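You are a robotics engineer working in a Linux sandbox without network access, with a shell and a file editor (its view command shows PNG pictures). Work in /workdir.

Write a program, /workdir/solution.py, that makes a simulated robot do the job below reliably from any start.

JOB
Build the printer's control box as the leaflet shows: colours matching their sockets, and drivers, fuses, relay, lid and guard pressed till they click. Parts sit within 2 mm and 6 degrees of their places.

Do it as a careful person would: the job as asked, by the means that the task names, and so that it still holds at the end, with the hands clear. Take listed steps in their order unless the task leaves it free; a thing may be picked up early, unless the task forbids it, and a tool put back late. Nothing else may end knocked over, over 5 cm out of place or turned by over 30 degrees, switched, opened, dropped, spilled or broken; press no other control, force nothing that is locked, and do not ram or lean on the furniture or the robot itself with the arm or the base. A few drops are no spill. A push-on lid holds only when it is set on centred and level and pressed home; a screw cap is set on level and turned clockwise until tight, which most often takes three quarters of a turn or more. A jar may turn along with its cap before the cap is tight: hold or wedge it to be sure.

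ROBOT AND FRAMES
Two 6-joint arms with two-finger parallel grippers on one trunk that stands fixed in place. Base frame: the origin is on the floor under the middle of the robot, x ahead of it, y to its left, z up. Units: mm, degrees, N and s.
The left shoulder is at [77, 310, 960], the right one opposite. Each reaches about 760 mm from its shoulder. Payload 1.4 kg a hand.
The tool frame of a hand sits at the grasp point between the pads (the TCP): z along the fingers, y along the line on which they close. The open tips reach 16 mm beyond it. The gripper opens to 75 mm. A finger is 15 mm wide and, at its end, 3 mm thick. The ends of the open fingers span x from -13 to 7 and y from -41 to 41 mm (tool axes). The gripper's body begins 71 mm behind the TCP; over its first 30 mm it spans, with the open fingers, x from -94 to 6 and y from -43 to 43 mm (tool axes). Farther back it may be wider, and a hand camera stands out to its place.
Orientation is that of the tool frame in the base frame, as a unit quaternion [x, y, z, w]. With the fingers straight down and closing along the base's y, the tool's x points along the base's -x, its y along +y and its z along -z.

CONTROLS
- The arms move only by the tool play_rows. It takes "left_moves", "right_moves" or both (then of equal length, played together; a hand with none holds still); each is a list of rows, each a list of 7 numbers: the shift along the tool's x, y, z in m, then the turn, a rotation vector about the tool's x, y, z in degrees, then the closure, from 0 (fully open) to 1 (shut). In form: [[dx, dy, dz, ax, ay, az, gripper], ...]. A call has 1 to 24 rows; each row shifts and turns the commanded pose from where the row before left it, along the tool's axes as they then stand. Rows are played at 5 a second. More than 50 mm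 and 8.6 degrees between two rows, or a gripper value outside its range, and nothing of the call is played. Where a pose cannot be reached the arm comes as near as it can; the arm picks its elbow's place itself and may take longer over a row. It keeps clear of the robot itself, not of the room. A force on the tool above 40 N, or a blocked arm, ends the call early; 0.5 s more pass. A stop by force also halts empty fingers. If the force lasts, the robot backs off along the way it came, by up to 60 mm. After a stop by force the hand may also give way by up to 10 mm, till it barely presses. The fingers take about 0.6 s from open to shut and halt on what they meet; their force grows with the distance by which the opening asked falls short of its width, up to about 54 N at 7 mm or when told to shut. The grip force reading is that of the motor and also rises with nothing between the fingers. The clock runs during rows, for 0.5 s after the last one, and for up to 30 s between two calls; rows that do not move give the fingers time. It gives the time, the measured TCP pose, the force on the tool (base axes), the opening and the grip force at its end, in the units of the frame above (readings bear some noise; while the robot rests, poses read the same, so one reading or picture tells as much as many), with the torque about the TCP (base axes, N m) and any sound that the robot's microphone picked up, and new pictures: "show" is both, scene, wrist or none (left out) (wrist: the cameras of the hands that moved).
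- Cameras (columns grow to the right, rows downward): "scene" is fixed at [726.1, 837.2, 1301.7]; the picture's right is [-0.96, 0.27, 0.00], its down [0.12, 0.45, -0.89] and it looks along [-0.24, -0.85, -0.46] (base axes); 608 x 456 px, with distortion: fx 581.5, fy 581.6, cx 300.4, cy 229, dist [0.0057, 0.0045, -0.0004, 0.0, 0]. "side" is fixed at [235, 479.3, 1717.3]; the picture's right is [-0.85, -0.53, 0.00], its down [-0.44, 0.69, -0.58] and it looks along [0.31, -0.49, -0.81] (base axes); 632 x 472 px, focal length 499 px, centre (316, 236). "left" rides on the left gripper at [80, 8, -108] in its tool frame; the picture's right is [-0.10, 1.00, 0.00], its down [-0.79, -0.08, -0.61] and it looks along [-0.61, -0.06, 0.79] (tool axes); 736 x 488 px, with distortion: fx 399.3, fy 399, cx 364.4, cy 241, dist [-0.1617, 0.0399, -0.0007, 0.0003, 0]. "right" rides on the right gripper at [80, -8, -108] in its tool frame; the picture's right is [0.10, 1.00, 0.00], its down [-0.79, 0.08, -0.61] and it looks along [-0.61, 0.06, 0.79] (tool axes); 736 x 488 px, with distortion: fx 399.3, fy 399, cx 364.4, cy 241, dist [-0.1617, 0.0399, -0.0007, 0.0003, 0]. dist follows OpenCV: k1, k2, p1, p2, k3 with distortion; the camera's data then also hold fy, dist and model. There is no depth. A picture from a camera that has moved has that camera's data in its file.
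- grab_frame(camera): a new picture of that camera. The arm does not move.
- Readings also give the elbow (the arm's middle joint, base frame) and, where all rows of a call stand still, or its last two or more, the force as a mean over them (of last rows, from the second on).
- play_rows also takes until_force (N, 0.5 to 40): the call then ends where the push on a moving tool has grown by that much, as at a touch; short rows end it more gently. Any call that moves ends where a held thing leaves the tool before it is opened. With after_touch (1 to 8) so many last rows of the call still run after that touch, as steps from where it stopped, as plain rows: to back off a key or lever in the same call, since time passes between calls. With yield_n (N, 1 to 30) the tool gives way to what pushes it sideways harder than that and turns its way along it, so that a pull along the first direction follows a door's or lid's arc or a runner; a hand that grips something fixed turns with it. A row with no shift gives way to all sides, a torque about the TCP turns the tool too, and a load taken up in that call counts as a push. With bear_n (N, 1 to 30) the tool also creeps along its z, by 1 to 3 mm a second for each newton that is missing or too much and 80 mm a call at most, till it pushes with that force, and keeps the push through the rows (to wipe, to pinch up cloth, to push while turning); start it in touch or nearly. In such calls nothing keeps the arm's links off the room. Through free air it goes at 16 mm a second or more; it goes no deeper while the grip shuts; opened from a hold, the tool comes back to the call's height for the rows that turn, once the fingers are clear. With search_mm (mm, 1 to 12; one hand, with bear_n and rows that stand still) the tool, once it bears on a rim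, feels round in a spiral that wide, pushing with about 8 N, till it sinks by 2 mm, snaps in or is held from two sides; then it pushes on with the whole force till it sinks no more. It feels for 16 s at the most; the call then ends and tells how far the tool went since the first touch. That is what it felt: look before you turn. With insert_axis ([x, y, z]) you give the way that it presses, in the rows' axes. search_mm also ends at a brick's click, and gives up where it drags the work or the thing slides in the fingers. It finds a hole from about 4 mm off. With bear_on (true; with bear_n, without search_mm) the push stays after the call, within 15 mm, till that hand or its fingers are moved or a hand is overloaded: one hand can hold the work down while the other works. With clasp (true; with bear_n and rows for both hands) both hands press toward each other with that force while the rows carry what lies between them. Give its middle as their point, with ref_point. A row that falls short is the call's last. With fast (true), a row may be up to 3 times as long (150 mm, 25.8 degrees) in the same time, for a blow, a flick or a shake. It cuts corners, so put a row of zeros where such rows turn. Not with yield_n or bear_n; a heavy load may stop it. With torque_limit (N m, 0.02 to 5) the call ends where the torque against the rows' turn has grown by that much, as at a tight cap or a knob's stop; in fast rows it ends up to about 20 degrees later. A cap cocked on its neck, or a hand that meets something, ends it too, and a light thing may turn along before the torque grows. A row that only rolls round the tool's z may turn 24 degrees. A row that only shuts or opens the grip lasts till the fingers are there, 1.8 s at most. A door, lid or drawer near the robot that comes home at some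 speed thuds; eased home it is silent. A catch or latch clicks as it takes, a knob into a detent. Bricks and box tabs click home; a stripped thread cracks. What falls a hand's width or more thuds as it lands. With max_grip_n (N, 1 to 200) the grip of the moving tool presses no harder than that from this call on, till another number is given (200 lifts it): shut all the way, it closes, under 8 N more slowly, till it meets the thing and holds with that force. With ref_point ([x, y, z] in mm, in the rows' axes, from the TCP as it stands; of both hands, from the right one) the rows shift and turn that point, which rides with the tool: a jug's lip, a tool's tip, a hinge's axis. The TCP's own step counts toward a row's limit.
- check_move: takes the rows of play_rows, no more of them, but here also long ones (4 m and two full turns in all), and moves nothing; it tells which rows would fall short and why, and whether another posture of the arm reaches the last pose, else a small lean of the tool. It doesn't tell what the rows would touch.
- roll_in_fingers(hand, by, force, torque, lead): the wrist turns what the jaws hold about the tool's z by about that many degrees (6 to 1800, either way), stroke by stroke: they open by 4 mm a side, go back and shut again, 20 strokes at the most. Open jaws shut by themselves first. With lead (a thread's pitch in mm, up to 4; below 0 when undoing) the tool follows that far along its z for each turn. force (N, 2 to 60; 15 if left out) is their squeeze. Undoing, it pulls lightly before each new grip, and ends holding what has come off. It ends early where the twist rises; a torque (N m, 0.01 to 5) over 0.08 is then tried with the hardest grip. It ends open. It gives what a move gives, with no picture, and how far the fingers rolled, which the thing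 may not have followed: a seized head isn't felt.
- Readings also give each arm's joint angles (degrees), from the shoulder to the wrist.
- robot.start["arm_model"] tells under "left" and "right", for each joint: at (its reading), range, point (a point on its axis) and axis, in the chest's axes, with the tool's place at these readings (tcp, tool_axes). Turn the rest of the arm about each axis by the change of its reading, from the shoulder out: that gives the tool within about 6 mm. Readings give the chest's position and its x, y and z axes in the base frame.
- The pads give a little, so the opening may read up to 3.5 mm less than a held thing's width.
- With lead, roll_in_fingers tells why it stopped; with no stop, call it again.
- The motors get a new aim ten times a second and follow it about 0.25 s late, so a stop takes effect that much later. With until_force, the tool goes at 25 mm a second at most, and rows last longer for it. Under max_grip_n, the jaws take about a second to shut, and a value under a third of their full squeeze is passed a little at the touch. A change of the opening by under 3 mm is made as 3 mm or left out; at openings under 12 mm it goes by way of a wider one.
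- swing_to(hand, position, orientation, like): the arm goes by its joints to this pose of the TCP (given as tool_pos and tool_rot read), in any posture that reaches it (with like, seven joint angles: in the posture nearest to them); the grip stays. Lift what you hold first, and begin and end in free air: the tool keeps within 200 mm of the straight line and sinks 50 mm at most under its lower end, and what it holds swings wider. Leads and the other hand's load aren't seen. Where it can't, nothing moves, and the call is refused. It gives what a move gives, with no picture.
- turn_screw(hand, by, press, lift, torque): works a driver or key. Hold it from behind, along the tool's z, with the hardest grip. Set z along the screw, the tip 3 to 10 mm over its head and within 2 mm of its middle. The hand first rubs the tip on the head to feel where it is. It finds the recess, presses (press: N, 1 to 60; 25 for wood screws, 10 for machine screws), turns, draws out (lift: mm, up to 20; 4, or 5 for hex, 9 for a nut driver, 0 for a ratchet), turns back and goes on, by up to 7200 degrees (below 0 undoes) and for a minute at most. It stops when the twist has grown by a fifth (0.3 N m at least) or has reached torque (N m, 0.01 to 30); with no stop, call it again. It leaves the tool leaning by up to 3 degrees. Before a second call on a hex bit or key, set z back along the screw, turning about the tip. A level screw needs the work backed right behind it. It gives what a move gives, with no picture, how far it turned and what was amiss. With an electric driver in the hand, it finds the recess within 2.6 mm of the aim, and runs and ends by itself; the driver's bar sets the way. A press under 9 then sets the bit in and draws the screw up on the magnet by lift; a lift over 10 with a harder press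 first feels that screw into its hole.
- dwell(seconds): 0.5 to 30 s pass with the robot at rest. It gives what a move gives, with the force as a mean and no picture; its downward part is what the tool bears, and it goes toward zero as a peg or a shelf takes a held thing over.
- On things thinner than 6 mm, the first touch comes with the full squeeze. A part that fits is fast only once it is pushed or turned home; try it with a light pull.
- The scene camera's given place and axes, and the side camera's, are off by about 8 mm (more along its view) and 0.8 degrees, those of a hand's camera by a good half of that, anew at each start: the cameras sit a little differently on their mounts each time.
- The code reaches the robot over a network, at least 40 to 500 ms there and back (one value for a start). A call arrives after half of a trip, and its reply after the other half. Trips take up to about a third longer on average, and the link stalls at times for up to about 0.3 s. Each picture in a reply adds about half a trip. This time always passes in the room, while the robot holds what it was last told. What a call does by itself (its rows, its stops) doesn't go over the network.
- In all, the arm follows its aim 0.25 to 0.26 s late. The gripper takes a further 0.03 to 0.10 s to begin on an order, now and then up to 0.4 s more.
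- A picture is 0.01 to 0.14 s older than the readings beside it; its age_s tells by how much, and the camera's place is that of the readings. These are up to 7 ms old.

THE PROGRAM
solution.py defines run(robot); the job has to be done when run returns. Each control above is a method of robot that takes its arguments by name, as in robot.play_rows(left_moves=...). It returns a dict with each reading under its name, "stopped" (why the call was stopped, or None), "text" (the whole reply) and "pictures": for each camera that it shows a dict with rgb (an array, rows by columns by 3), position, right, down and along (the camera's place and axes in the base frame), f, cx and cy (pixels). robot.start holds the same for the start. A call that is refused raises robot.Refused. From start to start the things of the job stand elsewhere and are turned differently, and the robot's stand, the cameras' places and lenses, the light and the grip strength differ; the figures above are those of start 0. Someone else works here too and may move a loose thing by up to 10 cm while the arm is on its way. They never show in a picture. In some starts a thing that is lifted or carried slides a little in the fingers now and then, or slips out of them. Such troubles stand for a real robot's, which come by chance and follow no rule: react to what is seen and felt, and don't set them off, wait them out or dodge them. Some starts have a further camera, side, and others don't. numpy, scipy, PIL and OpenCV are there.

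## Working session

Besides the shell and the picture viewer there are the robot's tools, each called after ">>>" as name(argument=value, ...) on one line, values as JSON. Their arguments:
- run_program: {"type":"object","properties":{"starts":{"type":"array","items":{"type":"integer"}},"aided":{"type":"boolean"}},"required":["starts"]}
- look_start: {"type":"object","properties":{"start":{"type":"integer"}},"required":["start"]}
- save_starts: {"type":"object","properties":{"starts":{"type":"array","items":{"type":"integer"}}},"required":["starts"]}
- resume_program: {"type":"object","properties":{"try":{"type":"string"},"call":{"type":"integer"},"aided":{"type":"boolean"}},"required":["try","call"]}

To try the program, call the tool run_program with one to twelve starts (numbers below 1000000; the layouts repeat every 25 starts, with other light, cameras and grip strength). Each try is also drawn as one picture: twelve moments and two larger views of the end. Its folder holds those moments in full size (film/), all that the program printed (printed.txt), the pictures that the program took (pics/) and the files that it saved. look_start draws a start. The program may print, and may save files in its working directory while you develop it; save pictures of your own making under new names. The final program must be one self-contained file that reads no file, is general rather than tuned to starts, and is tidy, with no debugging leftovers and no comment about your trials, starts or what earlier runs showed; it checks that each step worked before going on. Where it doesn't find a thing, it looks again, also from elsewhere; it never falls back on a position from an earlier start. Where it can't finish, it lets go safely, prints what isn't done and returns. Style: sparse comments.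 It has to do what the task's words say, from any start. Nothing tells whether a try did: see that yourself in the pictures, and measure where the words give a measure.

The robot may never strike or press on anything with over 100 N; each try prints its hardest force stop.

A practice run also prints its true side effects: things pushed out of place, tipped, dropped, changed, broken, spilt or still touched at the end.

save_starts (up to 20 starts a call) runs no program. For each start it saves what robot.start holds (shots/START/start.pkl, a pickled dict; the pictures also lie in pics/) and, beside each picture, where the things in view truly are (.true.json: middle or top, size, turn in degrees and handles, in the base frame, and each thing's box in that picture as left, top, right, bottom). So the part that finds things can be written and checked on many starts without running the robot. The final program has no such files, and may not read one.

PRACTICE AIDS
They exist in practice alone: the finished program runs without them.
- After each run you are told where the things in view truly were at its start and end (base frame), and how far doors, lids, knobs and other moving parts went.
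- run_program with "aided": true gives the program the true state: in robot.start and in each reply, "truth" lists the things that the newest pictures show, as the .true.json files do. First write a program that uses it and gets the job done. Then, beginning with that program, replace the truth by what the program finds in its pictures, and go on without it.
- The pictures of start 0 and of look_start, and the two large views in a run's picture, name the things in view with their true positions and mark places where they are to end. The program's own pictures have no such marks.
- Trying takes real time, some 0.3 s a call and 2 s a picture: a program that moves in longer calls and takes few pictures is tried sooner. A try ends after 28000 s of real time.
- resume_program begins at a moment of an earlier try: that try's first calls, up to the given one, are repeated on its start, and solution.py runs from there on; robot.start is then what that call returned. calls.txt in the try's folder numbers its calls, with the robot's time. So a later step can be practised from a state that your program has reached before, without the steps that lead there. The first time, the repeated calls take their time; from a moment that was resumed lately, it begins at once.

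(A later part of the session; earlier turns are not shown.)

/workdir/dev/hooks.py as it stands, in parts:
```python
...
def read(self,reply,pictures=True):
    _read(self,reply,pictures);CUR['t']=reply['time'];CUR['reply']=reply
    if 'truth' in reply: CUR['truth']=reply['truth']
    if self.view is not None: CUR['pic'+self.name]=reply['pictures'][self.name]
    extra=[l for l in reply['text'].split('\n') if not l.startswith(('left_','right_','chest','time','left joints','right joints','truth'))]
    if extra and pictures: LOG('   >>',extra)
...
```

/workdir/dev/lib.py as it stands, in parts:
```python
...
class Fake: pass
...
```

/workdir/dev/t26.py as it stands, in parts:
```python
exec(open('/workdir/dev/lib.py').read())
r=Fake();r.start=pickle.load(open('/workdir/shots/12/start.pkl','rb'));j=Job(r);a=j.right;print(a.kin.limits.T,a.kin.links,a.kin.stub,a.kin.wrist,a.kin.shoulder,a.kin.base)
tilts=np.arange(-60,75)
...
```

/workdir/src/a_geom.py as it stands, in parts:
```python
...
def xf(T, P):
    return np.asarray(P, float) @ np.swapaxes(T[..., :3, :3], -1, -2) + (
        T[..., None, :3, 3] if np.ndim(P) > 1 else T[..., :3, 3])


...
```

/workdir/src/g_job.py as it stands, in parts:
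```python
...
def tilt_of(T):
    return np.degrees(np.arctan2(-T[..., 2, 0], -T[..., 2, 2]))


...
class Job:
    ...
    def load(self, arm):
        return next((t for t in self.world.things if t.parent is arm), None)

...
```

```bash
cd /workdir; cat src/g_job.py
```

```text
# ---------------------------------------------------------------- the job

HAND, SPREADS = hand_points()
SQUARE = (0, 90, 180, 270)
TIP = np.array([0., 0, 16])
GIVE = .12  # mm that an arm sinks by its readings, but not in truth, for a newton
RELEASE = 6  # by how much the fingers open to leave a part
STATIONS = [np.array([x, y, TABLE]) for x, y in ((470, 290), (470, 60), (470, -190), (470, -410), (580, -330), (580, 0),
                                                  (580, 300), (370, -350), (370, -40), (370, 260), (480, -570), (470, 500))]


class Hopeless(Exception):
    pass


class Missing(Trouble):
    def __init__(self, thing):
        super().__init__('the %s is not where it was' % thing.name)
        self.thing = thing


def hold(point, yaw, tilt):
    R = aim(yaw, tilt)
    return pose(np.asarray(point, float) - R @ PINCH, R)


def tilt_of(T):
    return np.degrees(np.arctan2(-T[..., 2, 0], -T[..., 2, 2]))


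def outline(model):
    """Points all round a model's lower side."""
    ring = model.corners[ConvexHull(model.corners[:, :2]).vertices]
    P = np.vstack([np.linspace(a, b, 2 + int(np.linalg.norm(b - a) / 8)) for a, b in zip(ring, np.roll(ring, 1, 0))])
    return np.vstack([P * [1, 1, 0], P * [.5, .5, 0], model.corners])


class Plan:
    """An arm, its tool's pose in the part's frame, the width that it grips and where the part goes."""

    def __init__(self, arm, grasp, width, place):
        self.arm, self.grasp, self.width, self.place = arm, grasp, width, place
        self.opening = min(75, width + 17)


class Job:
    def __init__(self, robot):
        self.robot = robot
        self.left, self.right = self.arms = [Arm(robot, 'left'), Arm(robot, 'right')]
        walls = [((x, s * 46.5, 16), yaw, 3, abs(x) / 5) for x in (-32, -16, 0, 16, 32) for s in (1, -1) for yaw in (0, 180)]
        walls += [((s * 60.4, y, 16), yaw, 3, 3 + abs(y) / 5) for y in (-17, 0, 20) for s in (1, -1) for yaw in (90, 270)]
        self.case = Thing('case', case_model(), BLUE, 1, walls, .52)
        self.board = Thing('board', board_model(), GREEN, 1, [((2, -9, 17), yaw, 20 if yaw % 180 else 13, 0 if yaw % 180 else 8)
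                                                             for yaw in SQUARE], .45)
        self.board.goes_on(self.case, flat(0, -.1, 11.85), 6.5, False)
        model, grips = driver_model(), [((0, 0, 17), yaw, 12 if yaw % 180 else 13, 0 if yaw % 180 else 25) for yaw in SQUARE]
        self.drivers = [Thing('driver %d' % (k + 1), model, BLUE, 1, grips, .52).goes_on(self.board, flat(x, y, 3.1), 7.2)
                        for k, (x, y) in enumerate(DRIVER_SOCKETS)]
        # The last socket lies outside the pegs: a push there tips the board till its corner meets the floor.
        self.drivers[-1].lean = twist(np.radians([0, 0, 0, -8.2, 2.7, 0]))
        grips = [((0, 0, 15.5), yaw, 6.3 if yaw % 180 else 19, 0 if yaw % 180 else 25) for yaw in SQUARE]
        self.fuses = [Thing(name, fuse_model(colour), colour, 2, grips, .52).goes_on(self.board, flat(x, y, 2.5), 7.7)
                      for (name, (x, y)), colour in zip(FUSE_SOCKETS.items(), (RED, YELLOW))]
        grips = [(spin(2, yaw) @ [x, 0, 18], yaw, 15.2 if yaw % 180 else 19, abs(x) * 2 + (0 if yaw % 180 else 6))
                 for yaw in SQUARE for x in (0, 3, -3)]
        self.relay = Thing('relay', relay_model(), BLUE, 2, grips).goes_on(self.board, flat(*RELAY_SOCKET, 2.6), 7.6)
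        self.lid = Thing('lid', lid_model(), ORANGE, 2, [((0, 0, 36), yaw, 52, 0 if yaw % 180 else 25) for yaw in SQUARE])
        self.lid.goes_on(self.case, flat(0, 0, 17), 5).span = 42
        self.fan = Thing('fan', fan_model(), None, 4, [((0, 0, z), yaw, 40, 4 * z) for yaw in SQUARE for z in (7.3, 8.8)], .45)
        self.fan.goes_on(self.lid, flat(0, 0, 38.9), 16.5, False)
        self.guard = Thing('guard', guard_model(), None, 4, [((0, 0, z), yaw, 40, 4 * z) for yaw in SQUARE for z in (7, 8.5)], .55)
        self.guard.goes_on(self.lid, flat(0, 0, 48.9), 6.5)
        self.trays = [Thing('tray', tray_model(), SLATE, 2) for _ in range(2)]
        self.todo = [self.board, *self.drivers, *self.fuses, self.relay, self.lid, self.fan, self.guard]
        self.world = World(self.arms, [self.case, *self.todo, *self.trays])
        self.finder = Finder(self.world, self.trays)
        self.parked, self.busy = set(), self.left

    # -- getting about

    def terrain(self, without=()):
        return Terrain(self.world, self.trays, without)

    def load(self, arm):
        return next((t for t in self.world.things if t.parent is arm), None)

    def in_hand(self, part):
        return inv(part.parent.tool()) @ self.world.where(part)

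    def park(self, arm):
        if arm not in self.parked:
            side = np.sign(arm.kin.base[1])
            self.cross(arm, hold((270, side * 400, 950), side * 20, 0))
            self.parked.add(arm)

    def travel(self, arm, goal, **options):
        self.park(self.right if arm is self.left else self.left)
        self.parked.discard(arm)
        self.busy = arm
        self.cross(arm, goal, **options)

    def cross(self, arm, goal, **options):
        """Go up, across at the lowest level that is clear, and down."""
        terrain, start, part = self.terrain(), arm.tool(), self.load(arm)
        points = np.vstack([HAND + SPREADS * arm.width, HAND + SPREADS * 75 * (1 - options.get('closure', arm.closure))]
                           + ([xf(self.in_hand(part), outline(part.model))] if part else []))
        for level in min(start[2, 3], goal[2, 3]) + np.arange(0, 200, 8):
            A, B = (raised(T, max(0, level - T[2, 3])) for T in (start, goal))
            qs = np.linspace(arm.solve(A), arm.solve(B), 50)
            if terrain.room(arm.kin.tool(qs + self.world.error(arm, qs)), points).min() > 15:
                break
        arm.glide(np.vstack([arm.line(start, A), qs, arm.line(B, goal)]), **options)

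    # -- searching

    def landmarks(self, arm, but=()):
        eye = self.world.locate(arm)[0][:3, 3]
        return [t for t in self.world.things if t not in but and t.T is not None and t.parent is None
                and np.linalg.norm(self.world.where(t)[:3, 3] - eye) < 230 + 2.5 * t.model.half.max()]

    def scan(self, point, distance, turn):
        """Look at a point past the fingertips with the best placed hand; returns that arm, or None."""
        for arm in sorted(self.arms, key=lambda a: abs(a.kin.base[1] - point[1]) + 1000 * bool(self.load(a))):
            radial = np.degrees(np.arctan2(*(point - arm.kin.base)[1::-1]))
            for tilt, more in ((5, 0), (12, 0), (20, 0), (28, 10), (35, 40)):
                R = aim(radial + turn, tilt)
                goal = pose(point - R @ (arm.mount[:3, 3] + (distance + more) * unit(np.array([-.4, 0, 1]))), R)
                if arm.kin.slack(arm.solve(goal)) > 2:
                    self.travel(arm, goal, show=True, closure=arm.closure * bool(self.load(arm)))
                    arm.look(also=self.landmarks(arm))
                    for tray in [t for t in self.trays if t.T is None][:1]:
                        self.finder.find_tray(arm, arm.last, tray)
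                    return arm
        return None

    def inspect(self, thing, point):
        """Look closely, and from other sides, till it is clear whether and how the thing lies at a point."""
        failures = 0
        for distance, turn in ((235, 0), (195, 0), (195, 40), (195, -40)):
            arm = self.scan(point, distance + .6 * thing.model.half.max(), turn)
            if arm is None:
                continue
            if thing.T is None:
                spots = [p for p in self.finder.spots(arm, arm.last, thing) if np.linalg.norm(p - point) < 50]
                if not spots:
                    return
                point = min(spots, key=lambda p: np.linalg.norm(p - point))
            else:
                point = xf(thing.T, thing.model.centre)
            lead = self.finder.identify(arm, arm.last, thing, point)
            failures += lead is None
            if failures == 2 or lead is not None and lead > 8:
                return

    def search(self, near=None):
        """Look over the table, first about a point, till every thing is found."""
        things = sorted(self.world.things, key=lambda t: (t in self.trays, t.model.half.max() < 30, t is self.case))
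        points = STATIONS if near is None else [near, *sorted(STATIONS, key=lambda p: np.linalg.norm(p - near))]
        for turn in (0, 30, -30):
            tried = []
            for point in points:
                wanted = [t for t in things if t.T is None]
                if not wanted:
                    return
                arm = self.scan(point, 360, turn)
                leads = [(t, p) for t in wanted if arm and t not in self.trays for p in self.finder.spots(arm, arm.last, t)]
                for thing, spot in leads:
                    taken = any((np.abs(xf(inv(t.T), spot) - t.model.centre) < t.model.half + 10).all()
                                for t in wanted if t.T is not None and t not in self.trays)
                    again = any(model is thing.model and np.linalg.norm(spot - p) < 15 for model, p in tried)
                    if thing.T is None and not taken and not again:
                        tried.append((thing.model, spot))
                        self.inspect(thing, spot)
        if any(t.T is None for t in things):
            raise Hopeless('not found: ' + ', '.join(t.name for t in things if t.T is None))

    # -- planning

    def strain(self, arm, T):
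        """What it costs to work with the tool at these poses; infinite beyond the reach."""
        slack = arm.kin.slack(arm.solve(T))
        cost = np.abs(tilt_of(T) - 6) / 2 + np.maximum(14 - slack, 0) * 1.5
        return np.where((slack > 4) & (np.abs(T[..., 2, 1]) < .2) & (T[..., 2, 2] < -.5), cost, np.inf)

    def grasps(self, arm, part):
        """The ways in which the arm can take a part, or holds it: tool poses in its frame, widths and costs."""
        if part.parent is arm:
            return inv(self.in_hand(part))[None], np.array([part.plan.width]), np.zeros(1)
        tilts = np.arange(-180, 180, 3)
        grasps = np.concatenate([hold(point, yaw, tilts) for point, yaw, _, _ in part.grips])
        widths, costs = np.repeat([g[2:] for g in part.grips], len(tilts), 0).T
        tools, terrain = self.world.where(part) @ grasps, self.terrain()
        costs = costs + self.strain(arm, tools)
        i = np.flatnonzero(np.isfinite(costs))
        room = np.min([terrain.room(tools[i], HAND + SPREADS * np.minimum(widths[i] + gap, 75)[:, None, None])
                       for gap in (12, 17)], 0)
        costs[i] += 4 * np.maximum(2.5 - room, 0)
        return (a[i[room > .8]] for a in (grasps, widths, costs))

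    def plan(self, part, places, costs=0, arms=None):
        """The cheapest way to take a part and bring it to one of these places, or None."""
        terrain, found, held = self.terrain([part]), [], part.parent in self.arms
        for arm in [part.parent] if held else arms or self.arms:
            grasps, widths, extra = self.grasps(arm, part)
            tools = places[None] @ grasps[:, None]
            g, p = np.nonzero((np.abs(tools[..., 2, 1]) < (.19 if held else .06)) & (tools[..., 2, 2] < -.5))
            total = extra[g] + np.broadcast_to(costs, len(places))[p] + self.strain(arm, tools[g, p])
            order = np.argsort(total)[:np.isfinite(total).sum()]
            for k in np.array_split(order, len(order) // 400 + 1):
                k = k[terrain.room(tools[g[k], p[k]], HAND + SPREADS * (widths[g[k], None, None] + RELEASE)) > 2 - 3 * held]
                if len(k):
                    found.append((total[k[0]], Plan(arm, grasps[g[k[0]]], widths[g[k[0]]], places[p[k[0]]])))
                    break
        return min(found, key=lambda f: f[0])[1] if found else None

    def seats(self, part):
        return self.world.where(part.base) @ part.seat @ flat(0, 0, 0, np.arange(part.turns) * 360 / part.turns) @ part.lean

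    def least_tilt(self, arm, places, point, yaws):
        """For each place of the case, the least tilt at which the arm reaches a point of it."""
        tilts = np.arange(0, 41, 2)
        tools = places[:, None, None] @ hold(point, np.array(yaws)[:, None], tilts)
        return np.where(arm.kin.slack(arm.solve(tools)) > 12, tilts, 60).min((1, 2))

    def awkwardness(self, places):
        """How badly the arms have to stretch or twist to fill the case at these places."""
        turn = np.abs(wrap(np.degrees(np.arctan2(places[:, 1, 0], places[:, 0, 0])) + 100))
        needs = [self.least_tilt(self.left, places, (x, 21, 32), [90]) for x in (-36, 36)]
        needs += [self.least_tilt(self.right, places, (*RELAY_SOCKET, 32), SQUARE) - 2,
                  self.least_tilt(self.right, places, (0, 0, 53), SQUARE) - 6]
        return np.max(needs, 0) + .2 * np.sum(needs, 0) + turn / 10 + np.maximum(turn - 40, 0)

    def case_places(self):
        """Places for the case on the bare table between the trays, as near the front as it goes."""
        terrain = self.terrain([self.case])
        middles = np.array([self.world.where(tray)[:3, 3] for tray in self.trays])
        rim = outline(self.case.model) * [1.13, 1.16, 0]
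        places = []
        for yaw in np.arange(0, 360, 7.5):
            depth = (np.abs(spin(2, yaw)[0, :2]) * self.case.model.half[:2]).sum()
            x, y = np.meshgrid(middles[:, 0].mean() - 105 + depth + np.arange(0, 130, 10),
                               np.arange(*np.sort(middles[:, 1]) + [200, -200], 6))
            T = pose(np.stack([x, y, 0 * x + TABLE], -1), spin(2, yaw))
            free = terrain.under(xf(T, rim)).max(-1) < TABLE + 1
            places += [row[ok][0] for row, ok in zip(T, free) if ok.any()]
        return np.reshape(places, (-1, 4, 4))

    def rests(self, part, arm):
        """Places to set a part down, on its feet if possible, and their costs."""
        terrain, small = self.terrain([part]), part.model.half.max() < 15
        grid = np.mgrid[-130:131:20, -65:66:13, 4:5].reshape(3, -1).T
        spots = np.vstack([xf(self.world.where(tray), grid) for tray in self.trays])
        radius = 29 if small else np.linalg.norm(part.model.half[:2]) + 4
        around = np.c_[np.vstack([disc(0, 0, r, 24) for r in np.linspace(0, radius, 6)]), np.zeros(144)]
        spots = spots[terrain.under(spots[:, None] + around).max(1) < TRAY + 1.5]
        stretch = np.abs(np.linalg.norm((spots - arm.kin.base)[:, :2], axis=1) - 340)
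        chosen = []
        for k in np.argsort(stretch):
            if len(chosen) < 7 and all(np.linalg.norm(spots[k] - spots[j]) > 35 for j in chosen):
                chosen.append(k)
        turns = [(spin(axis, lean), abs(lean) * 2.5) for axis in (0, 1) for lean in np.arange(-15, 16, 3) if small or not lean]
        turns += [(spin(axis, side + lean), 200 + abs(lean))
                  for axis in (0, 1) for side in (90, -90) for lean in (-21, 0, 21) if small]
        places, costs = [], []
        for k, (R, cost), yaw in itertools.product(chosen, turns, range(0, 360, 15)):
            R = spin(2, yaw) @ R
            P = (part.model.corners - part.model.centre) @ R.T
            places.append(pose(spots[k] - R @ part.model.centre - UP * P[:, 2].min(), R))
            feet_away = -R[:2, 2] @ unit((spots[k] - arm.kin.base)[:2])
            costs.append(cost + stretch[k] / 15 + (cost >= 200) * 100 * (1 - feet_away))
        return np.reshape(places, (-1, 4, 4)), np.array(costs)

    # -- handling

    def take(self, part, plan):
        arm, world, part.plan = plan.arm, self.world, plan
        planned = world.where(part)
        for height in (65, 24, 3):
            goal = raised(world.where(part) @ plan.grasp, height) @ pose((0, 0, -.4 * height * (height > 3)))
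            if height == 65:
                self.travel(arm, goal, show=True, closure=0)
            else:
                arm.move(goal, speed=8 if height == 3 else 20, show=True, closure=1 - plan.opening / 75)
            if not arm.look(part, also=self.landmarks(arm, [part, *self.trays]))[0]:
                raise Missing(part)
            moved = inv(planned) @ world.where(part)
            if height == 65 and (angle(moved) > 12 or np.linalg.norm(moved[:3, 3]) > 25):
                raise Trouble('the %s lies elsewhere' % part.name)
        arm.creep(world.where(part) @ plan.grasp, PINCH, (1, .7, .7), (1, 1.5, 1.5))
        arm.grip(0, 60 if part.clicks else 40)
        if not -3.5 < arm.width - plan.width < 2.5:
            arm.grip(plan.opening)
            raise Missing(part)
        world.attach(part, arm)
        world.loosen(part, (.5, .5, .2), (1.2, 1.2, 1.5))
        arm.rise(22, show=True)
        self.check_hold(part)

    def check_hold(self, part):
        """Look how a part sits in the fingers; it may have slid or dropped."""
        arm = part.parent
        self.world.unsettle(part, .06)
        if not arm.look(part)[0] or arm.width < part.plan.width - 3.5:
            raise Missing(part)

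    def let_go(self, part, opening, onto=None):
        arm = part.parent
        arm.grip(min(opening, 75))
        self.world.attach(part, onto)
        arm.rise(40, show=True)

    def set_down(self, part):
        """Put a held part on the table or a tray, and see where it comes to rest."""
        arm, place = part.parent, part.plan.place
        self.travel(arm, raised(place, 18) @ inv(self.in_hand(part)), show=True)
        self.check_hold(part)
        goal = raised(place, 3) @ inv(self.in_hand(part))
        arm.move(goal, speed=8)
        arm.creep(goal, xf(self.in_hand(part), part.model.centre), (2.5, 2.5, 1.2), (1.5, 1.5, 3))
        arm.sink(4)
        arm.relax()
        self.let_go(part, part.plan.opening)
        self.finder.settle(part, self.world.where(part))
        if not arm.look(part)[0]:
            raise Missing(part)

    def gap(self, part, seat):
        """Where the part is, seen from its seat."""
        return inv(self.world.where(part.base) @ seat) @ self.world.where(part)

    def line_up(self, part, seat, offset):
        """Bring a held part just over its seat."""
        arm, world = part.parent, self.world
        touch = part.depth + angle(part.lean) / 6

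        def goal(height):
            place = world.where(part.base) @ seat @ pose((*offset, 0)) @ part.lean
            return raised(place, touch + height) @ inv(self.in_hand(part))

        def check(may_hide=True):
            self.check_hold(part)
            world.unsettle(part.base, .03)
            seen = world.track(arm, arm.last, part.base)
            if not (seen or may_hide and seen is None):
                raise Missing(part.base)

        if np.linalg.norm(self.gap(part, seat)[:3, 3]) > touch + 20:
            # A broad part hides its seat, so the first look is from a little beyond it.
            ahead = np.cross(goal(0)[:3, 1], UP) * .8 * part.model.half[0]
            peeks = [pose(ahead * share) @ goal(30) for share in (1, .6, .3, 0)]
            self.travel(arm, max(peeks, key=lambda T: arm.kin.slack(arm.solve(T)) > 2), show=True)
            check(False)
        arm.move(goal(8), speed=12, show=True)
        check()
        for _ in range(4):
            there = arm.creep(goal(0), self.in_hand(part)[:3, 3], (.35, .25, .8), (1, 1, .6 * min(1, 25 / part.model.half[0])), 2.5)
            before = self.gap(part, seat)
            check()
            if there and np.abs((before - self.gap(part, seat))[:2, 3]).max() < .35:
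                break

    def push_home(self, part, seat):
        """Lower and press a part that is lined up. False if it only rests on the rim."""
        arm, point = part.parent, self.in_hand(part)[:3, 3]
        arm.clicked = False
        arm.sink(self.gap(part, seat)[2, 3] - part.depth + 1)
        forces = (3, 7, 11, 15, 18, 21, 24, 27) if part.clicks else (1.5, 2.5, 3, 4, 4, 4, 5, 5)
        heights = []
        for force in forces:
            arm.press(force, point)
            heights.append(self.gap(part, seat)[2, 3] + GIVE * force)
            entered = heights[-1] < part.depth - 3.5 or heights[-1] < heights[0] - 1.2
            if arm.clicked if part.clicks else heights[-1] < 1 and force > 2:
                break
            if not entered and len(heights) == 5:
                break
        arm.relax()
        self.world.strain(arm, force / 2)
        self.world.unsettle(part, .3)
        self.world.unsettle(part.base, .3)
        return entered or arm.clicked

    def thumb(self, arm, part, turn):
        """Press on top of a part with the fingertips."""
        world = self.world
        top = xf(world.where(part), (0, 0, max(P[:, 2].max() for P, _, _ in part.model.solids if np.ptp(P[:, 1]) > 9)))
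        goal = pose(top - turn @ TIP, turn)
        arm.move(raised(goal, 6), speed=10, closure=1 - part.span / 75)
        arm.creep(goal, TIP, (.8, .6, 1), (2, 2, 3), 3)
        arm.sink(4)
        for force in (4, 10, 16, 21, 25, 28) if part.clicks else (2, 4):
            arm.press(force, TIP)
            if arm.clicked:
                break
        arm.relax()
        world.unsettle(part.base, .5)
        arm.rise(30, show=True, closure=0)

    def is_home(self, arm, part, seat):
        """Look at a part that has been let go on its seat."""
        doubt = (.3, .5) if arm.clicked else ((.7, .7, 2), (3, 3, 1))
        self.world.put(part, raised(seat, 0 if arm.clicked else 1), *doubt, part.base)
        seen = arm.look(part.base, part)[1]
        gap = self.gap(part, seat)
        return arm.clicked if part.clicks else seen and np.abs(gap[:3, 3]).max() < 1.5 and angle(gap) < 3

    def insert(self, part):
        arm, world = part.parent, self.world
        seats = part.seat @ flat(0, 0, 0, np.arange(part.turns) * 360 / part.turns)
        seat = min(seats, key=lambda S: angle(inv(world.where(part.base) @ S) @ part.plan.place))
        for offset in ((0, 0), (0, 0), (0, 1), (0, -1), (.7, 0), (-.7, 0), (0, 2), (0, -2)):
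            self.line_up(part, seat, offset)
            if self.push_home(part, seat):
                break
            arm.rise(6)
        else:
            raise Hopeless('the %s does not go in' % part.name)
        turn = arm.tool()[:3, :3]
        self.let_go(part, part.plan.width + RELEASE, part.base)
        for presses in range(4):
            if self.is_home(arm, part, seat):
                return
            if presses < 3:
                self.thumb(arm, part, turn)
        raise Hopeless('the %s does not go home' % part.name)

    def fetch(self, part):
        """Get a part into a grip with which it can be seated; stand it up or turn it first where need be."""
        for _ in range(5):
            plan = self.plan(part, self.seats(part))
            if plan and part.parent is plan.arm:
                part.plan = plan
                return
            if plan:
                return self.take(part, plan)
            arm = self.right if self.world.where(part)[1, 3] < self.world.where(self.case)[1, 3] else self.left
            self.shift(part, *self.rests(part, arm), [arm])
        raise Hopeless('there is no way to bring the %s to its place' % part.name)

    def shift(self, part, places, costs, arms=None):
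        """Move a thing to the best of these places."""
        plan = self.plan(part, places, costs, arms)
        if plan is None:
            raise Hopeless('there is no way to move the ' + part.name)
        if part.parent is not plan.arm:
            self.take(part, plan)
        part.plan = plan
        self.set_down(part)

    def place_case(self):
        """Bring the case to where both arms can work in it."""
        for _ in range(4):
            places = self.case_places()
            costs = self.awkwardness(places)
            now = np.inf if self.case.parent else self.awkwardness(self.world.where(self.case)[None])[0]
            if now < costs.min() + 8:
                return
            self.shift(self.case, places[costs < now], 4 * costs[costs < now])

    # -- the whole job

    def recover(self, trouble):
        """Get clear and forget what is not where it was; returns the point at which to look for it."""
        arm, world = self.busy, self.world
        lost = world.bottom(trouble.thing) if isinstance(trouble, Missing) else None
        if lost is not None and lost.parent is arm and arm.width > 1.5:
            self.give_up_hold(arm)
        arm.move(raised(arm.tool(), max(0, TABLE + 90 - arm.tool()[2, 3])), speed=10)
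        if lost is None:
            return None
        point = np.r_[world.where(lost)[:2, 3], TABLE]
        lost.T = lost.parent = None
        return point

    def give_up_hold(self, arm):
        """Lower whatever the hand holds onto a free spot, by touch, and let it go."""
        part = self.load(arm)
        plan = self.plan(part, *self.rests(part, arm))
        if plan:
            self.travel(arm, raised(plan.place, 20) @ inv(self.in_hand(part)))
        arm.touch_down()
        self.let_go(part, part.plan.opening)

    def install(self, part):
        near = None
        for _ in range(8):
            try:
                self.search(near)
                if part is self.board and part.parent is None:
                    self.place_case()
                self.fetch(part)
                return self.insert(part)
            except Trouble as trouble:
                print('Again with the %s: %s.' % (part.name, trouble))
                near = self.recover(trouble)
        raise Hopeless('too many mishaps with the ' + part.name)

    def build(self):
        for arm in self.arms:
            for _ in range(2):
                self.world.calibrate(arm, arm.view)
            arm.sync()
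        while self.todo:
            self.install(self.todo[0])
            self.todo.pop(0)

    def withdraw(self):
        for arm in self.arms:
            if self.load(arm):
                self.give_up_hold(arm)
        for arm in self.arms:
            self.park(arm)


def run(robot):
    job = Job(robot)
    for step in (job.build, job.withdraw):
        try:
            step()
        except (Hopeless, Trouble, robot.Refused) as trouble:
            print('Stopped: %s.' % trouble)
    print('Not done: ' + ', '.join(part.name for part in job.todo) if job.todo else 'The control box is built.')
```

```bash
cd /workdir; cat dev/hooks.py dev/lib.py dev/show.py dev/t27.py dev/x8.py dev/t24.py dev/truth.py build.py dev/core.py
```

```text
import pickle, time
np.set_printoptions(precision=2, suppress=True, linewidth=190)
LOOKS=[];VERB=[1];CUR={}
_match=World.match
def match(self,view,model,T,S,others,slack=5):
    f=_match(self,view,model,T,S,others,slack);CUR.setdefault('fits',[]).append(f);return f
World.match=match
_track=World.track
def track(self,arm,view,thing,widen=True):
    CUR['fits']=[];r=_track(self,arm,view,thing,widen)
    if widen or r is False and thing.colour!=SLATE: (CUR['log'].append if CUR.get('inlook') else lambda t:LOG('      +',t))('%s %s'%(thing.name,'-' if r is None else ('' if r else 'NO ')+'/'.join('%.2f,s%.0f'%(f.score,f.surprise) for f in CUR['fits'] if f is not None and f.seen)+' n%d'%CUR['fits'][0].seen))
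    return r
World.track=track
_look=Arm.look
def look(self,*things,also=()):
    CUR['log']=[];CUR['inlook']=1;r=_look(self,*things,also=also);CUR['inlook']=0;w=self.world
    things=(*things,*[t.base for t in things if t.parent is self and t.base])
    items=[(t.model,w.relative(self,t)[0]) for t in (*things,*also) if w.known(t)]
    others=[s for s in w.screens(self) if not any(s[0] is m and np.allclose(s[1],T) for m,T in items)]
    n=len(LOOKS);LOOKS.append(1)
    cv2.imwrite('look%03d.jpg'%n,draw(self.last,items,1.5,[40,20,824,532],others=others),[1,88])
    with open('looks.pkl','ab') as fh: pickle.dump(dict(n=n,hand=self.name,q=self.q,width=self.width,pic=CUR.get('pic'+self.name),x=w.x.copy(),P=w.P.astype('f4'),call=self.robot.__dict__.get('n',0),cam=w.locate(self)[0],tool=self.tool(),things={t.name:(w.where(t),getattr(t.parent,'name',None)) for t in w.things if w.known(t)}),fh)
    if VERB[0]: LOG('  look%03d'%n,self.name[0],'; '.join(CUR['log']))
    return r
Arm.look=look
_read=Arm.read
def read(self,reply,pictures=True):
    _read(self,reply,pictures);CUR['t']=reply['time'];CUR['reply']=reply
    if 'truth' in reply: CUR['truth']=reply['truth']
    if self.view is not None: CUR['pic'+self.name]=reply['pictures'][self.name]
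    extra=[l for l in reply['text'].split('\n') if not l.startswith(('left_','right_','chest','time','left joints','right joints','truth'))]
    if extra and pictures: LOG('   >>',extra)
Arm.read=read
_f=[]
def LOG(*a):
    with open('log.txt','a') as fh: print('%6.1f'%CUR.get('t',0),*a,file=fh)

def err(A,B): return untwist(inv(A)@B)*[1,1,1,57.3,57.3,57.3]
def wrapm(cls,name,fn):
    old=getattr(cls,name)
    def new(self,*a,**k):
        t=CUR.get('t',0);c=time.process_time();r=old(self,*a,**k);CUR['dt']=CUR.get('t',0)-t;CUR['cpu']=time.process_time()-c;fn(self,r,*a,**k);return r
    setattr(cls,name,new)
_nudge=Arm.nudge
def nudge(self,dq,show=False):
    q=self.q;d=self.drag.copy();_nudge(self,dq,show);CUR['nn']=CUR.get('nn',0)+1
    with open('nudges.pkl','ab') as fh: pickle.dump((self.name,q,dq,self.q-q,d,self.force,CUR['nn']),fh)
Arm.nudge=nudge
def _cr(s,r,*a,**k): LOG('  creep',r,CUR.get('nn',0));CUR['nn']=0
wrapm(Arm,'creep',_cr)
def _pl(s,r,part,places,*a,**k):
    if r is None: LOG('PLAN',part.name,None,len(places),'cpu %.1f'%CUR['cpu']);return
    A=s.world.where(part)@r.grasp;B=r.place@r.grasp;CUR['seat']=None
    LOG('PLAN',part.name,r.arm.name,'w',r.width,'tilt %.0f %.0f'%(tilt_of(A),tilt_of(B)),r.arm.solve(A).round(),r.arm.solve(B).round(),'to',r.place[:3,3].round(),'yaw %.0f up %.2f'%(heading(r.place),r.place[2,2]),'cpu %.1f'%CUR['cpu'])
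wrapm(Job,'plan',_pl)
wrapm(Job,'take',lambda s,r,part,plan:LOG(' took',part.name,plan.arm.width,err(inv(plan.grasp),s.in_hand(part))))
wrapm(Job,'set_down',lambda s,r,part:LOG(' set',part.name,err(part.plan.place,s.world.where(part))))
_gap=Job.gap
def gap(s,part,seat): CUR['gap']=(s,part,seat);return _gap(s,part,seat)
Job.gap=gap
def G(): return err(np.eye(4),_gap(*CUR['gap']))
wrapm(Job,'line_up',lambda s,r,part,seat,off:LOG(' lined',part.name,off,G()))
wrapm(Arm,'sink',lambda s,r,mm:LOG('  sink',G()[:3] if 'gap' in CUR else '',s.force))
wrapm(Arm,'press',lambda s,r,f,p:LOG('  press',f,'%.2f'%(G()[2]+GIVE*f),G()[:2],s.force))

import sys, types, io
class _Counter:
    def __init__(s,robot): s.r=robot;s.n=0;s.start=robot.start;s.Refused=robot.Refused
    def __getattr__(s,k):
        f=getattr(s.r,k)
        def g(**a): s.n+=1;return f(**a)
        return g
def save_state(job,tag):
    sys.modules[__name__]=types.SimpleNamespace(**globals())
    class P(pickle.Pickler):
        def persistent_id(s,o): return 'robot' if o is job.robot else 'view' if isinstance(o,View) else None
    with open('state_%03d_%s.pkl'%(job.robot.n,tag.replace(' ','')),'wb') as fh: P(fh).dump(job)
def load_state(fn,robot):
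    class U(pickle.Unpickler):
        def persistent_load(s,p): return robot if p=='robot' else None
        def find_class(s,m,n): return globals()[n] if m.startswith('<') else super().find_class(m,n)
    return U(open(fn,'rb')).load()

def _id(s,r,arm,view,thing,point):
    b=s.best;LOG('  ident',thing.name,point.round(),None if r is None else 'lead %.0f'%r,'' if b is None else '%.2f c%.2f n%d s%.0f'%(b.score,b.colours,b.seen,b.surprise),'' if thing.T is None else 'yaw %.0f up %s'%(heading(thing.T),thing.T[2,:3].round(1)),'cpu %.1f'%CUR['cpu'])
wrapm(Finder,'identify',_id)
wrapm(Finder,'find_tray',lambda s,r,a,v,t:r and LOG('  tray',t.T[:3,3].round(),round(heading(t.T))))
wrapm(Job,'is_home',lambda s,r,arm,part,seat:LOG('HOME' if r else 'NOT HOME',part.name,G()))
wrapm(Job,'search',lambda s,r,near:CUR['dt'] and LOG('SEARCHED %.0fs cpu %.0f'%(CUR['dt'],CUR['cpu'])))
_install=Job.install
def install(s,part): save_state(s,part.name);_install(s,part)
Job.install=install
_recover=Job.recover
def recover(s,t): LOG('TROUBLE',t);return _recover(s,t)
Job.recover=recover
_run=run
def run(robot): _run(_Counter(robot));print('t',CUR['t'])
exec(open('/workdir/dev/core.py').read())
def looks(run): return allp(sorted(glob.glob('/workdir/runs/%s*/looks.pkl'%run),key=len)[0])
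def err(A,B): return untwist(inv(A)@B)*[1,1,1,57.3,57.3,57.3]
class Fake: pass
def allp(fn):
    out=[];fh=open(fn,'rb')
    while 1:
        try: out.append(pickle.load(fh))
        except EOFError: return out
def job_at(run,n,L=None):
    L=L or looks(run);s=int(run.split('start')[1])%25
    r=Fake();r.start=pickle.load(open(f'/workdir/shots/{s}/start.pkl','rb'));j=Job(r);w=j.world;l=L[n]
    w.x=l['x'].copy();a=j.left if l['hand']=='left' else j.right;o=j.right if a is j.left else j.left
    o.q=o.solve(hold((270,np.sign(o.kin.base[1])*400,950),0,0));a.q=l['q'];a.width=l['width'];a.seen_at=a.q
    a.lash=min((-1,0,1),key=lambda k:(setattr(a,'lash',k),np.abs(w.where(a)-l['tool']).max())[1])
    a.mount=inv(l['tool'])@l['cam']@inv(twist(w.x[a.slot[25:]]))
    byname={t.name:t for t in w.things};byname.update(left=j.left,right=j.right)
    for nm,(T,p) in l['things'].items():
        t=byname[nm];t.parent=byname.get(p);t.T=T if p is None else inv(l['cam'] if p in('left','right') else l['things'][p][0])@T
    if 'P' in l: w.P=l['P'].astype(float)
    return j,a,View(l['pic'])
def draw(view,items,scale=3,box=None,margin=15,others=(),gamma=.8,dots=True):
    im=(255*(view.image[...,::-1].clip(0,255)/255)**gamma).astype(np.uint8)
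    U=[view.pixel(xf(T,m.edges(view,T,[o for o in items if o[1] is not T]+list(others))['P'])) for m,T in items]
    if box is None:
        uv=np.vstack(U+[np.zeros((0,2))])
        if not len(uv): uv=np.array([[0,0],view.size])
        box=np.r_[np.maximum(uv.min(0)-margin,0),uv.max(0)+margin]
    box=np.array(box).astype(int)
    im=cv2.resize(im[box[1]:box[3],box[0]:box[2]],None,fx=scale,fy=scale,interpolation=cv2.INTER_CUBIC)
    for uv,c in zip(U,[(0,255,255),(255,0,255),(255,255,0),(255,255,255)]*5):
        for p in ((uv-box[:2]+.5)*scale-.5 if dots else ()): cv2.circle(im,tuple(np.rint(p*16).astype(int)),10 if scale>1.5 else 6,c,-1,cv2.LINE_AA,4)
    return np.ascontiguousarray(im[::-1,::-1])
def sheet(ims,cols,fn,scale=1,label=True):
    ims=[cv2.resize(im,None,fx=scale,fy=scale,interpolation=cv2.INTER_CUBIC if scale>1 else cv2.INTER_AREA) if scale!=1 else im.copy() for im in ims]
    H=max(i.shape[0] for i in ims);W=max(i.shape[1] for i in ims)
    out=np.zeros((H*((len(ims)+cols-1)//cols),W*cols,3),np.uint8)
    for i,im in enumerate(ims):
        if label: cv2.putText(im,str(i if label is True else label[i]),(4,18),0,.6,(0,255,255),2)
        out[i//cols*H:i//cols*H+im.shape[0],i%cols*W:i%cols*W+im.shape[1]]=im
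    cv2.imwrite(fn,out)
def info(mm,deg): return np.linalg.inv(spread(mm,deg))
def locate(view,model,T,prior,span=20,others=(),scales=(1,),turns=(0,),blur=1):
    best=[]
    for k in scales:
        for a in turns:
            T1=T@pose(model.centre,spin(2,a))@pose(-model.centre);T1[:3,3]+=xf(T,model.centre)*(k-1)
            best.append(sweep(view,model,T1,span,others,blur))
    best.sort(key=lambda b:-b[0])
    return max((Fit(view,model,T1,T1,prior,others,(5*blur,4,3,2,1.5)) for s,T1 in best[:3]),key=lambda r:r.score)
def ba(make,par,VT,fixed=(),iters=6,prior=None,reach=(3,2,1.5),T0s=None,sig=2.,others=None):
    prior=info(20,5) if prior is None else prior
    keys=[k for k in par if k not in fixed];par=dict(par);VT=list(VT)
    from scipy.spatial import cKDTree
    for it in range(iters):
        M=make(**par);dP=[]
        for k in keys:
            M2=make(**{**par,k:par[k]+1e-3});d,j=cKDTree(M2.P).query(M.P);dP.append((M2.P[j]-M.P)/1e-3*(d<.01)[:,None])
        dP=np.array(dP);A=np.eye(len(keys))/sig**2;b=np.zeros(len(keys));sc=[];rms=[]
        for j,(v,T) in enumerate(VT):
            F=Fit(v,M,T,T0s[j] if T0s else T,prior,others[j] if others else (),reach);VT[j]=(v,F.T);sc.append(F.score);E=F.edges
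            if E is None or F.score<.25: continue
            J=E['J'];G=np.einsum('nc,knc->nk',J[:,:3],dP[:,E['i']]);w=E['used']*2
            Hi=np.linalg.inv((J*w[:,None]).T@J+prior);C=(G*w[:,None]).T@J
            A+=(G*w[:,None]).T@G-C@Hi@C.T;b+=G.T@(w*E['miss']);rms.append(np.sqrt((w*E['miss']**2).sum()/w.sum()))
        for k,x in zip(keys,np.linalg.solve(A,b)): par[k]+=x*1.2
    print('scores',np.array(sc),'rms',np.mean(rms))
    print(', '.join('%s=%.2f'%(k,par[k]) for k in par))
    return par,VT
def reading(o,h): return pose(o[h+'_tool_pos'],Rotation.from_quat(o[h+'_tool_rot']).as_matrix())
exec(open('/workdir/dev/lib.py').read())
import re,collections
C=pickle.load(open(sorted(glob.glob('runs/*/checks.pkl'))[-1],'rb'))
print(collections.Counter(re.sub(r'[-\d.]+','#',c[3])[:260] for c in C).most_common(8))
def run(robot):
    j=Job(robot);rng=np.random.default_rng(0);out=[]
    for a in j.arms:
        a.sync();j.park(a)
    for a in j.arms:
        s=np.sign(a.kin.base[1])
        while len(out)<(250 if s>0 else 600):
            az=rng.uniform(-65,45)*s;d=rng.uniform(170,400);z=rng.choice([765,800,850,900,960,1000])
            T=hold(a.kin.base*[1,1,0]+spin(2,az)[:,0]*d+UP*z,az+rng.uniform(-100,100),rng.uniform(-30,57))
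            q=a.kin.joints(T)
            if a.kin.slack(q)<3 or T[0,3]<230: continue
            P=a.kin.tool(np.linspace(a.cmd,q,3));st=untwist(inv(P[:-1])@P[1:])*np.repeat([.001,180/np.pi],3)
            r=robot.check_move(**{a.name+'_moves':np.c_[st,np.zeros(2)].tolist()})
            out.append((a.name,q,T,r['text']))
    pickle.dump(out,open('checks.pkl','wb'))
exec(open('/workdir/dev/lib.py').read())
N=[]
for f in sorted(glob.glob('/workdir/runs/%s*/nudges.pkl'%sys.argv[1])):
    A=allp(f);groups=np.split(np.arange(len(A)),[i for i,n in enumerate(A) if n[6]==1][1:])
    N+=[A[i] for g in groups if len(g)<14 for i in g if A[i][1][2]>45]
dq=np.array([n[2] for n in N]);got=np.array([n[3] for n in N]);k=np.array([n[6] for n in N]);drag=np.array([n[4] for n in N])
print(len(N),'uncommanded',[(got[dq[:,j]==0,j].mean().round(2).item(),got[dq[:,j]==0,j].std().round(2).item()) for j in range(6)])
for j in range(6):
    for s in(1,-1):
        out=[]
        for lo,hi in((0,.1),(.1,.2),(.2,.35),(.35,.6),(.6,3)):
            i=(dq[:,j]*s>lo)&(dq[:,j]*s<=hi)
            if i.sum()>2: e=(got-dq)[i,j]*s;out.append('n%3d %5.2f±%.2f'%(i.sum(),e.mean(),e.std()))
            else: out.append(' '*15)
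        print('J%d %+d'%(j,s),' | '.join(out),' drag %.2f'%drag[:,(1-s)//2,j].mean())
i=(dq[:,1]>.2);print(np.c_[dq[i,1],got[i,1],drag[i,0,1],k[i]][np.argsort(dq[i,1])].T[:,-22:])
import json,glob,pickle,numpy as np
def truth(s):
    th={}
    for f in glob.glob(f'/workdir/shots/{s}/pics/*.true.json'):
        for t in json.load(open(f))['things']: th[(t['name'],tuple(t['centre']))]=t
    D={}
    for (n,c),t in sorted(th.items()): D.setdefault(n,[]).append(t)
    return D
if __name__=='__main__':
    for s in range(25):
        D=truth(s);f=lambda n:'%4d %4d %4d'%(*D[n][0]['centre'][:2],D[n][0]['yaw']) if n in D else ' '*14
        print('%2d'%s,' | '.join(f(n) for n in('board tray','lid tray','controller case','case lid','case fan','fan guard','relay')),D['relay'][0]['foot_top_z'][0] if 'relay' in D else '')
import glob,sys
src='\n\n'.join(open(f).read().rstrip('\n')+'\n' for f in sorted(glob.glob('/workdir/src/[a-z]_*.py')))
for f in sys.argv[1:]: src+='\n\n'+open(f'/workdir/dev/{f}.py').read()
open('/workdir/solution.py','w').write(src);compile(src,'s','exec')
import glob,pickle,sys,time,json
for _f in sorted(glob.glob('/workdir/src/[a-z]_*.py')): exec(compile(open(_f).read(),_f,'exec'))
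np.set_printoptions(precision=2,suppress=True,linewidth=170)
exec(open('/workdir/dev/show.py').read())
```

```bash
cd /workdir; cat > dev/t27.py <<'E'
exec(open('/workdir/dev/lib.py').read())
import re,collections
C=pickle.load(open(sorted(glob.glob('runs/*/checks.pkl'))[-1],'rb'))
print(collections.Counter(re.sub(r'[-\d.]+','#',c[3])[:200] for c in C).most_common(4))
r=Fake();r.start=pickle.load(open('shots/12/start.pkl','rb'));j=Job(r)
print(j.left.kin.base,j.right.kin.base,j.left.kin.shoulder)
rows=[]
for name,q,T,text in C:
    a=j.left if name=='left' else j.right;s=np.sign(a.kin.base[1])
    cam=xf(T,[80,0,-108]);w=xf(T,a.kin.wrist);f=xf(T,[-90,0,-70])
    rows.append(('body' in text,name[0],q,T[:3,3]*[1,s,1],cam*[1,s,1],w*[1,s,1],f*[1,s,1],tilt_of(T)))
for r in rows:
    if r[0]: print(r[1],r[2].round(),'tcp',r[3].round(),'cam',r[4].round(),'wr',r[5].round(),'%.0f'%r[7])
ok=[r for r in rows if not r[0]]
print('ok smallest elbow/ biggest');
for r in sorted(ok,key=lambda r:r[4][0])[:14]: print(r[1],r[2].round(),'tcp',r[3].round(),'cam',r[4].round(),'wr',r[5].round(),'%.0f'%r[7])
E
python dev/t27.py
```

```text
[('every row is in reach', 575), ("right hand would fall short: row # (row #: the arm would meet the robot's body; short by # mm and # degrees; no clear posture reaches the last pose from here; it does with the tool turned by [#, #, #]", 12), ("left hand would fall short: row # (row #: the arm would meet the robot's body; short by # mm and # degrees; no clear posture reaches the last pose from here; it does with the tool turned by [#, #, #] ", 10), ("left hand would fall short: row # (row #: the arm would meet the robot's body; short by # mm and # degrees; another posture of the arm reaches the last pose)", 1)]
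[ 60.16 300.09 919.2 ] [  60.04 -299.91  919.2 ] (20.000000112745834+40.89999999999998j)
l [ 50.  16. 137.  25. 109.  86.] tcp [235. 108. 776.] cam [145.  43. 852.] wr [226. 101. 948.] 19
l [ 56.   6. 166. -41. 116.  21.] tcp [270.  95. 806.] cam [147. 148. 806.] wr [171. 138. 940.] 54
l [-39.   2. 158. -22.  93.   3.] tcp [288. 495. 808.] cam [193. 404. 834.] wr [230. 440. 961.] 42
l [  0. -40. 162.  27. 103.  21.] tcp [241. 322. 859.] cam [125. 271. 904.] wr [ 189.  299. 1022.] 34
l [ 51.  -3. 157.  -9. 103.  18.] tcp [250. 106. 809.] cam [137. 168. 847.] wr [193. 137. 968.] 37
l [-10.   3. 159.  -8.  93.   6.] tcp [292. 347. 775.] cam [178. 311. 836.] wr [259. 336. 944.] 27
l [  4. -23. 150.  38.  87. -10.] tcp [232. 288. 861.] cam [129. 315. 944.] wr [ 230.  288. 1033.] 16
l [ 36.  12. 163. -26. 130.  47.] tcp [304. 222. 772.] cam [180. 172. 784.] wr [215. 186. 915.] 49
l [ 63. -20. 160.   3. 126.  39.] tcp [235. 122. 857.] cam [104. 151. 866.] wr [139. 143. 999.] 49
l [  4. -42. 169.  12. 116.  26.] tcp [262. 342. 857.] cam [149. 271. 871.] wr [ 184.  293. 1002.] 48
l [ 55.  20. 137.  29. 100. -58.] tcp [235. 162. 777.] cam [258. 213. 899.] wr [204.  92. 931.] -11
r [ 76.  33. 100.  66. 143. 114.] tcp [246.   4. 856.] cam [128. -60. 852.] wr [148. -49. 987.] 55
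r [-32.   6. 150.  25. 102.  98.] tcp [236. 399. 777.] cam [299. 321. 866.] wr [230. 405. 948.] 12
r [ 69.  15. 146. -23. 113.  23.] tcp [235. -15. 807.] cam [127.  65. 820.] wr [159.  41. 951.] 48
r [ 24.   5. 153.   7. 100.  33.] tcp [264. 217. 776.] cam [156. 196. 853.] wr [254. 215. 948.] 18
r [ -1. -41. 155.  23.  93.   3.] tcp [286. 311. 908.] cam [154. 299. 932.] wr [ 204.  303. 1059.] 43
r [ 62.  14. 134.  32. 128.  90.] tcp [245.  98. 809.] cam [131.  37. 846.] wr [186.  67. 968.] 38
r [ 52.  17. 140.  10. 121.  66.] tcp [276. 108. 774.] cam [155.  69. 820.] wr [223.  91. 937.] 34
r [ 11. -30. 142.  48.  96.  15.] tcp [235. 270. 911.] cam [123. 260. 985.] wr [ 219.  269. 1082.] 20
r [-20.   5. 168. -26.  62. -35.] tcp [296. 325. 773.] cam [175. 380. 799.] wr [223. 358. 926.] 42
r [ 40.   3. 160.  -7. 107.  33.] tcp [254. 174. 775.] cam [131. 180. 829.] wr [210. 176. 941.] 30
r [ 12.  -3. 168. -10. 116.  43.] tcp [265. 303. 774.] cam [163. 227. 816.] wr [216. 267. 935.] 35
r [ 19.  -2. 162.  13. 120.  77.] tcp [233. 287. 775.] cam [169. 181. 827.] wr [209. 247. 940.] 31
r [ 70.  15. 144. -20. 118.  28.] tcp [239. -12. 807.] cam [124.  56. 820.] wr [158.  36. 951.] 48
r [ 73.  30. 128.  11. 138.  74.] tcp [246.   8. 772.] cam [113.  -7. 783.] wr [151.  -3. 915.] 49
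ok smallest elbow/ biggest
r [ 68. -11. 138.  25. 126.  47.] tcp [231.  62. 908.] cam [101.  90. 928.] wr [ 147.   80. 1057.] 45
l [ 69.  10. 126.  29. 127.  66.] tcp [241.  26. 859.] cam [110.  20. 891.] wr [ 169.   23. 1015.] 40
l [-54. -23. 119.  62.  60. -51.] tcp [ 239.  454. 1009.] cam [ 111.  462. 1048.] wr [ 175.  458. 1168.] 37
l [ 44. -26. 128.  57. 113.  45.] tcp [239. 177. 970.] cam [ 116.  165. 1022.] wr [ 193.  172. 1135.] 31
l [-55. -20. 141.  35.  57. -52.] tcp [248. 461. 909.] cam [118. 469. 940.] wr [ 175.  466. 1064.] 40
r [ 64.   2. 106.  73. 124.  91.] tcp [232.  76. 969.] cam [ 120.   18. 1015.] wr [ 183.   50. 1132.] 34
r [-28. -40. 137.  58.  59. -48.] tcp [241. 330. 969.] cam [ 125.  389. 1001.] wr [ 177.  363. 1125.] 39
r [-38. -32. 146.  34.  87.  -5.] tcp [235. 431. 910.] cam [129. 365. 959.] wr [ 192.  404. 1074.] 32
l [-37.   4. 154.   7.  75. -45.] tcp [242. 421. 776.] cam [130. 440. 848.] wr [224. 424. 947.] 21
l [ 54.  17. 125.  32. 101.  60.] tcp [231.  52. 811.] cam [131.  40. 900.] wr [238.  53. 983.] 13
r [ 45. -43. 160.  13.  99.   8.] tcp [245. 145. 907.] cam [132. 218. 913.] wr [ 160.  200. 1046.] 51
r [ 56. -11. 134.  27. 112.  34.] tcp [257.  80. 909.] cam [134. 116. 949.] wr [ 197.   98. 1070.] 36
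l [ 56. -10. 133.  28. 114.  38.] tcp [262.  83. 909.] cam [136. 109. 949.] wr [ 200.   96. 1069.] 36
r [ 63.   4. 120.  36. 125.  58.] tcp [267.  33. 909.] cam [137.  31. 941.] wr [ 195.   32. 1065.] 40
```

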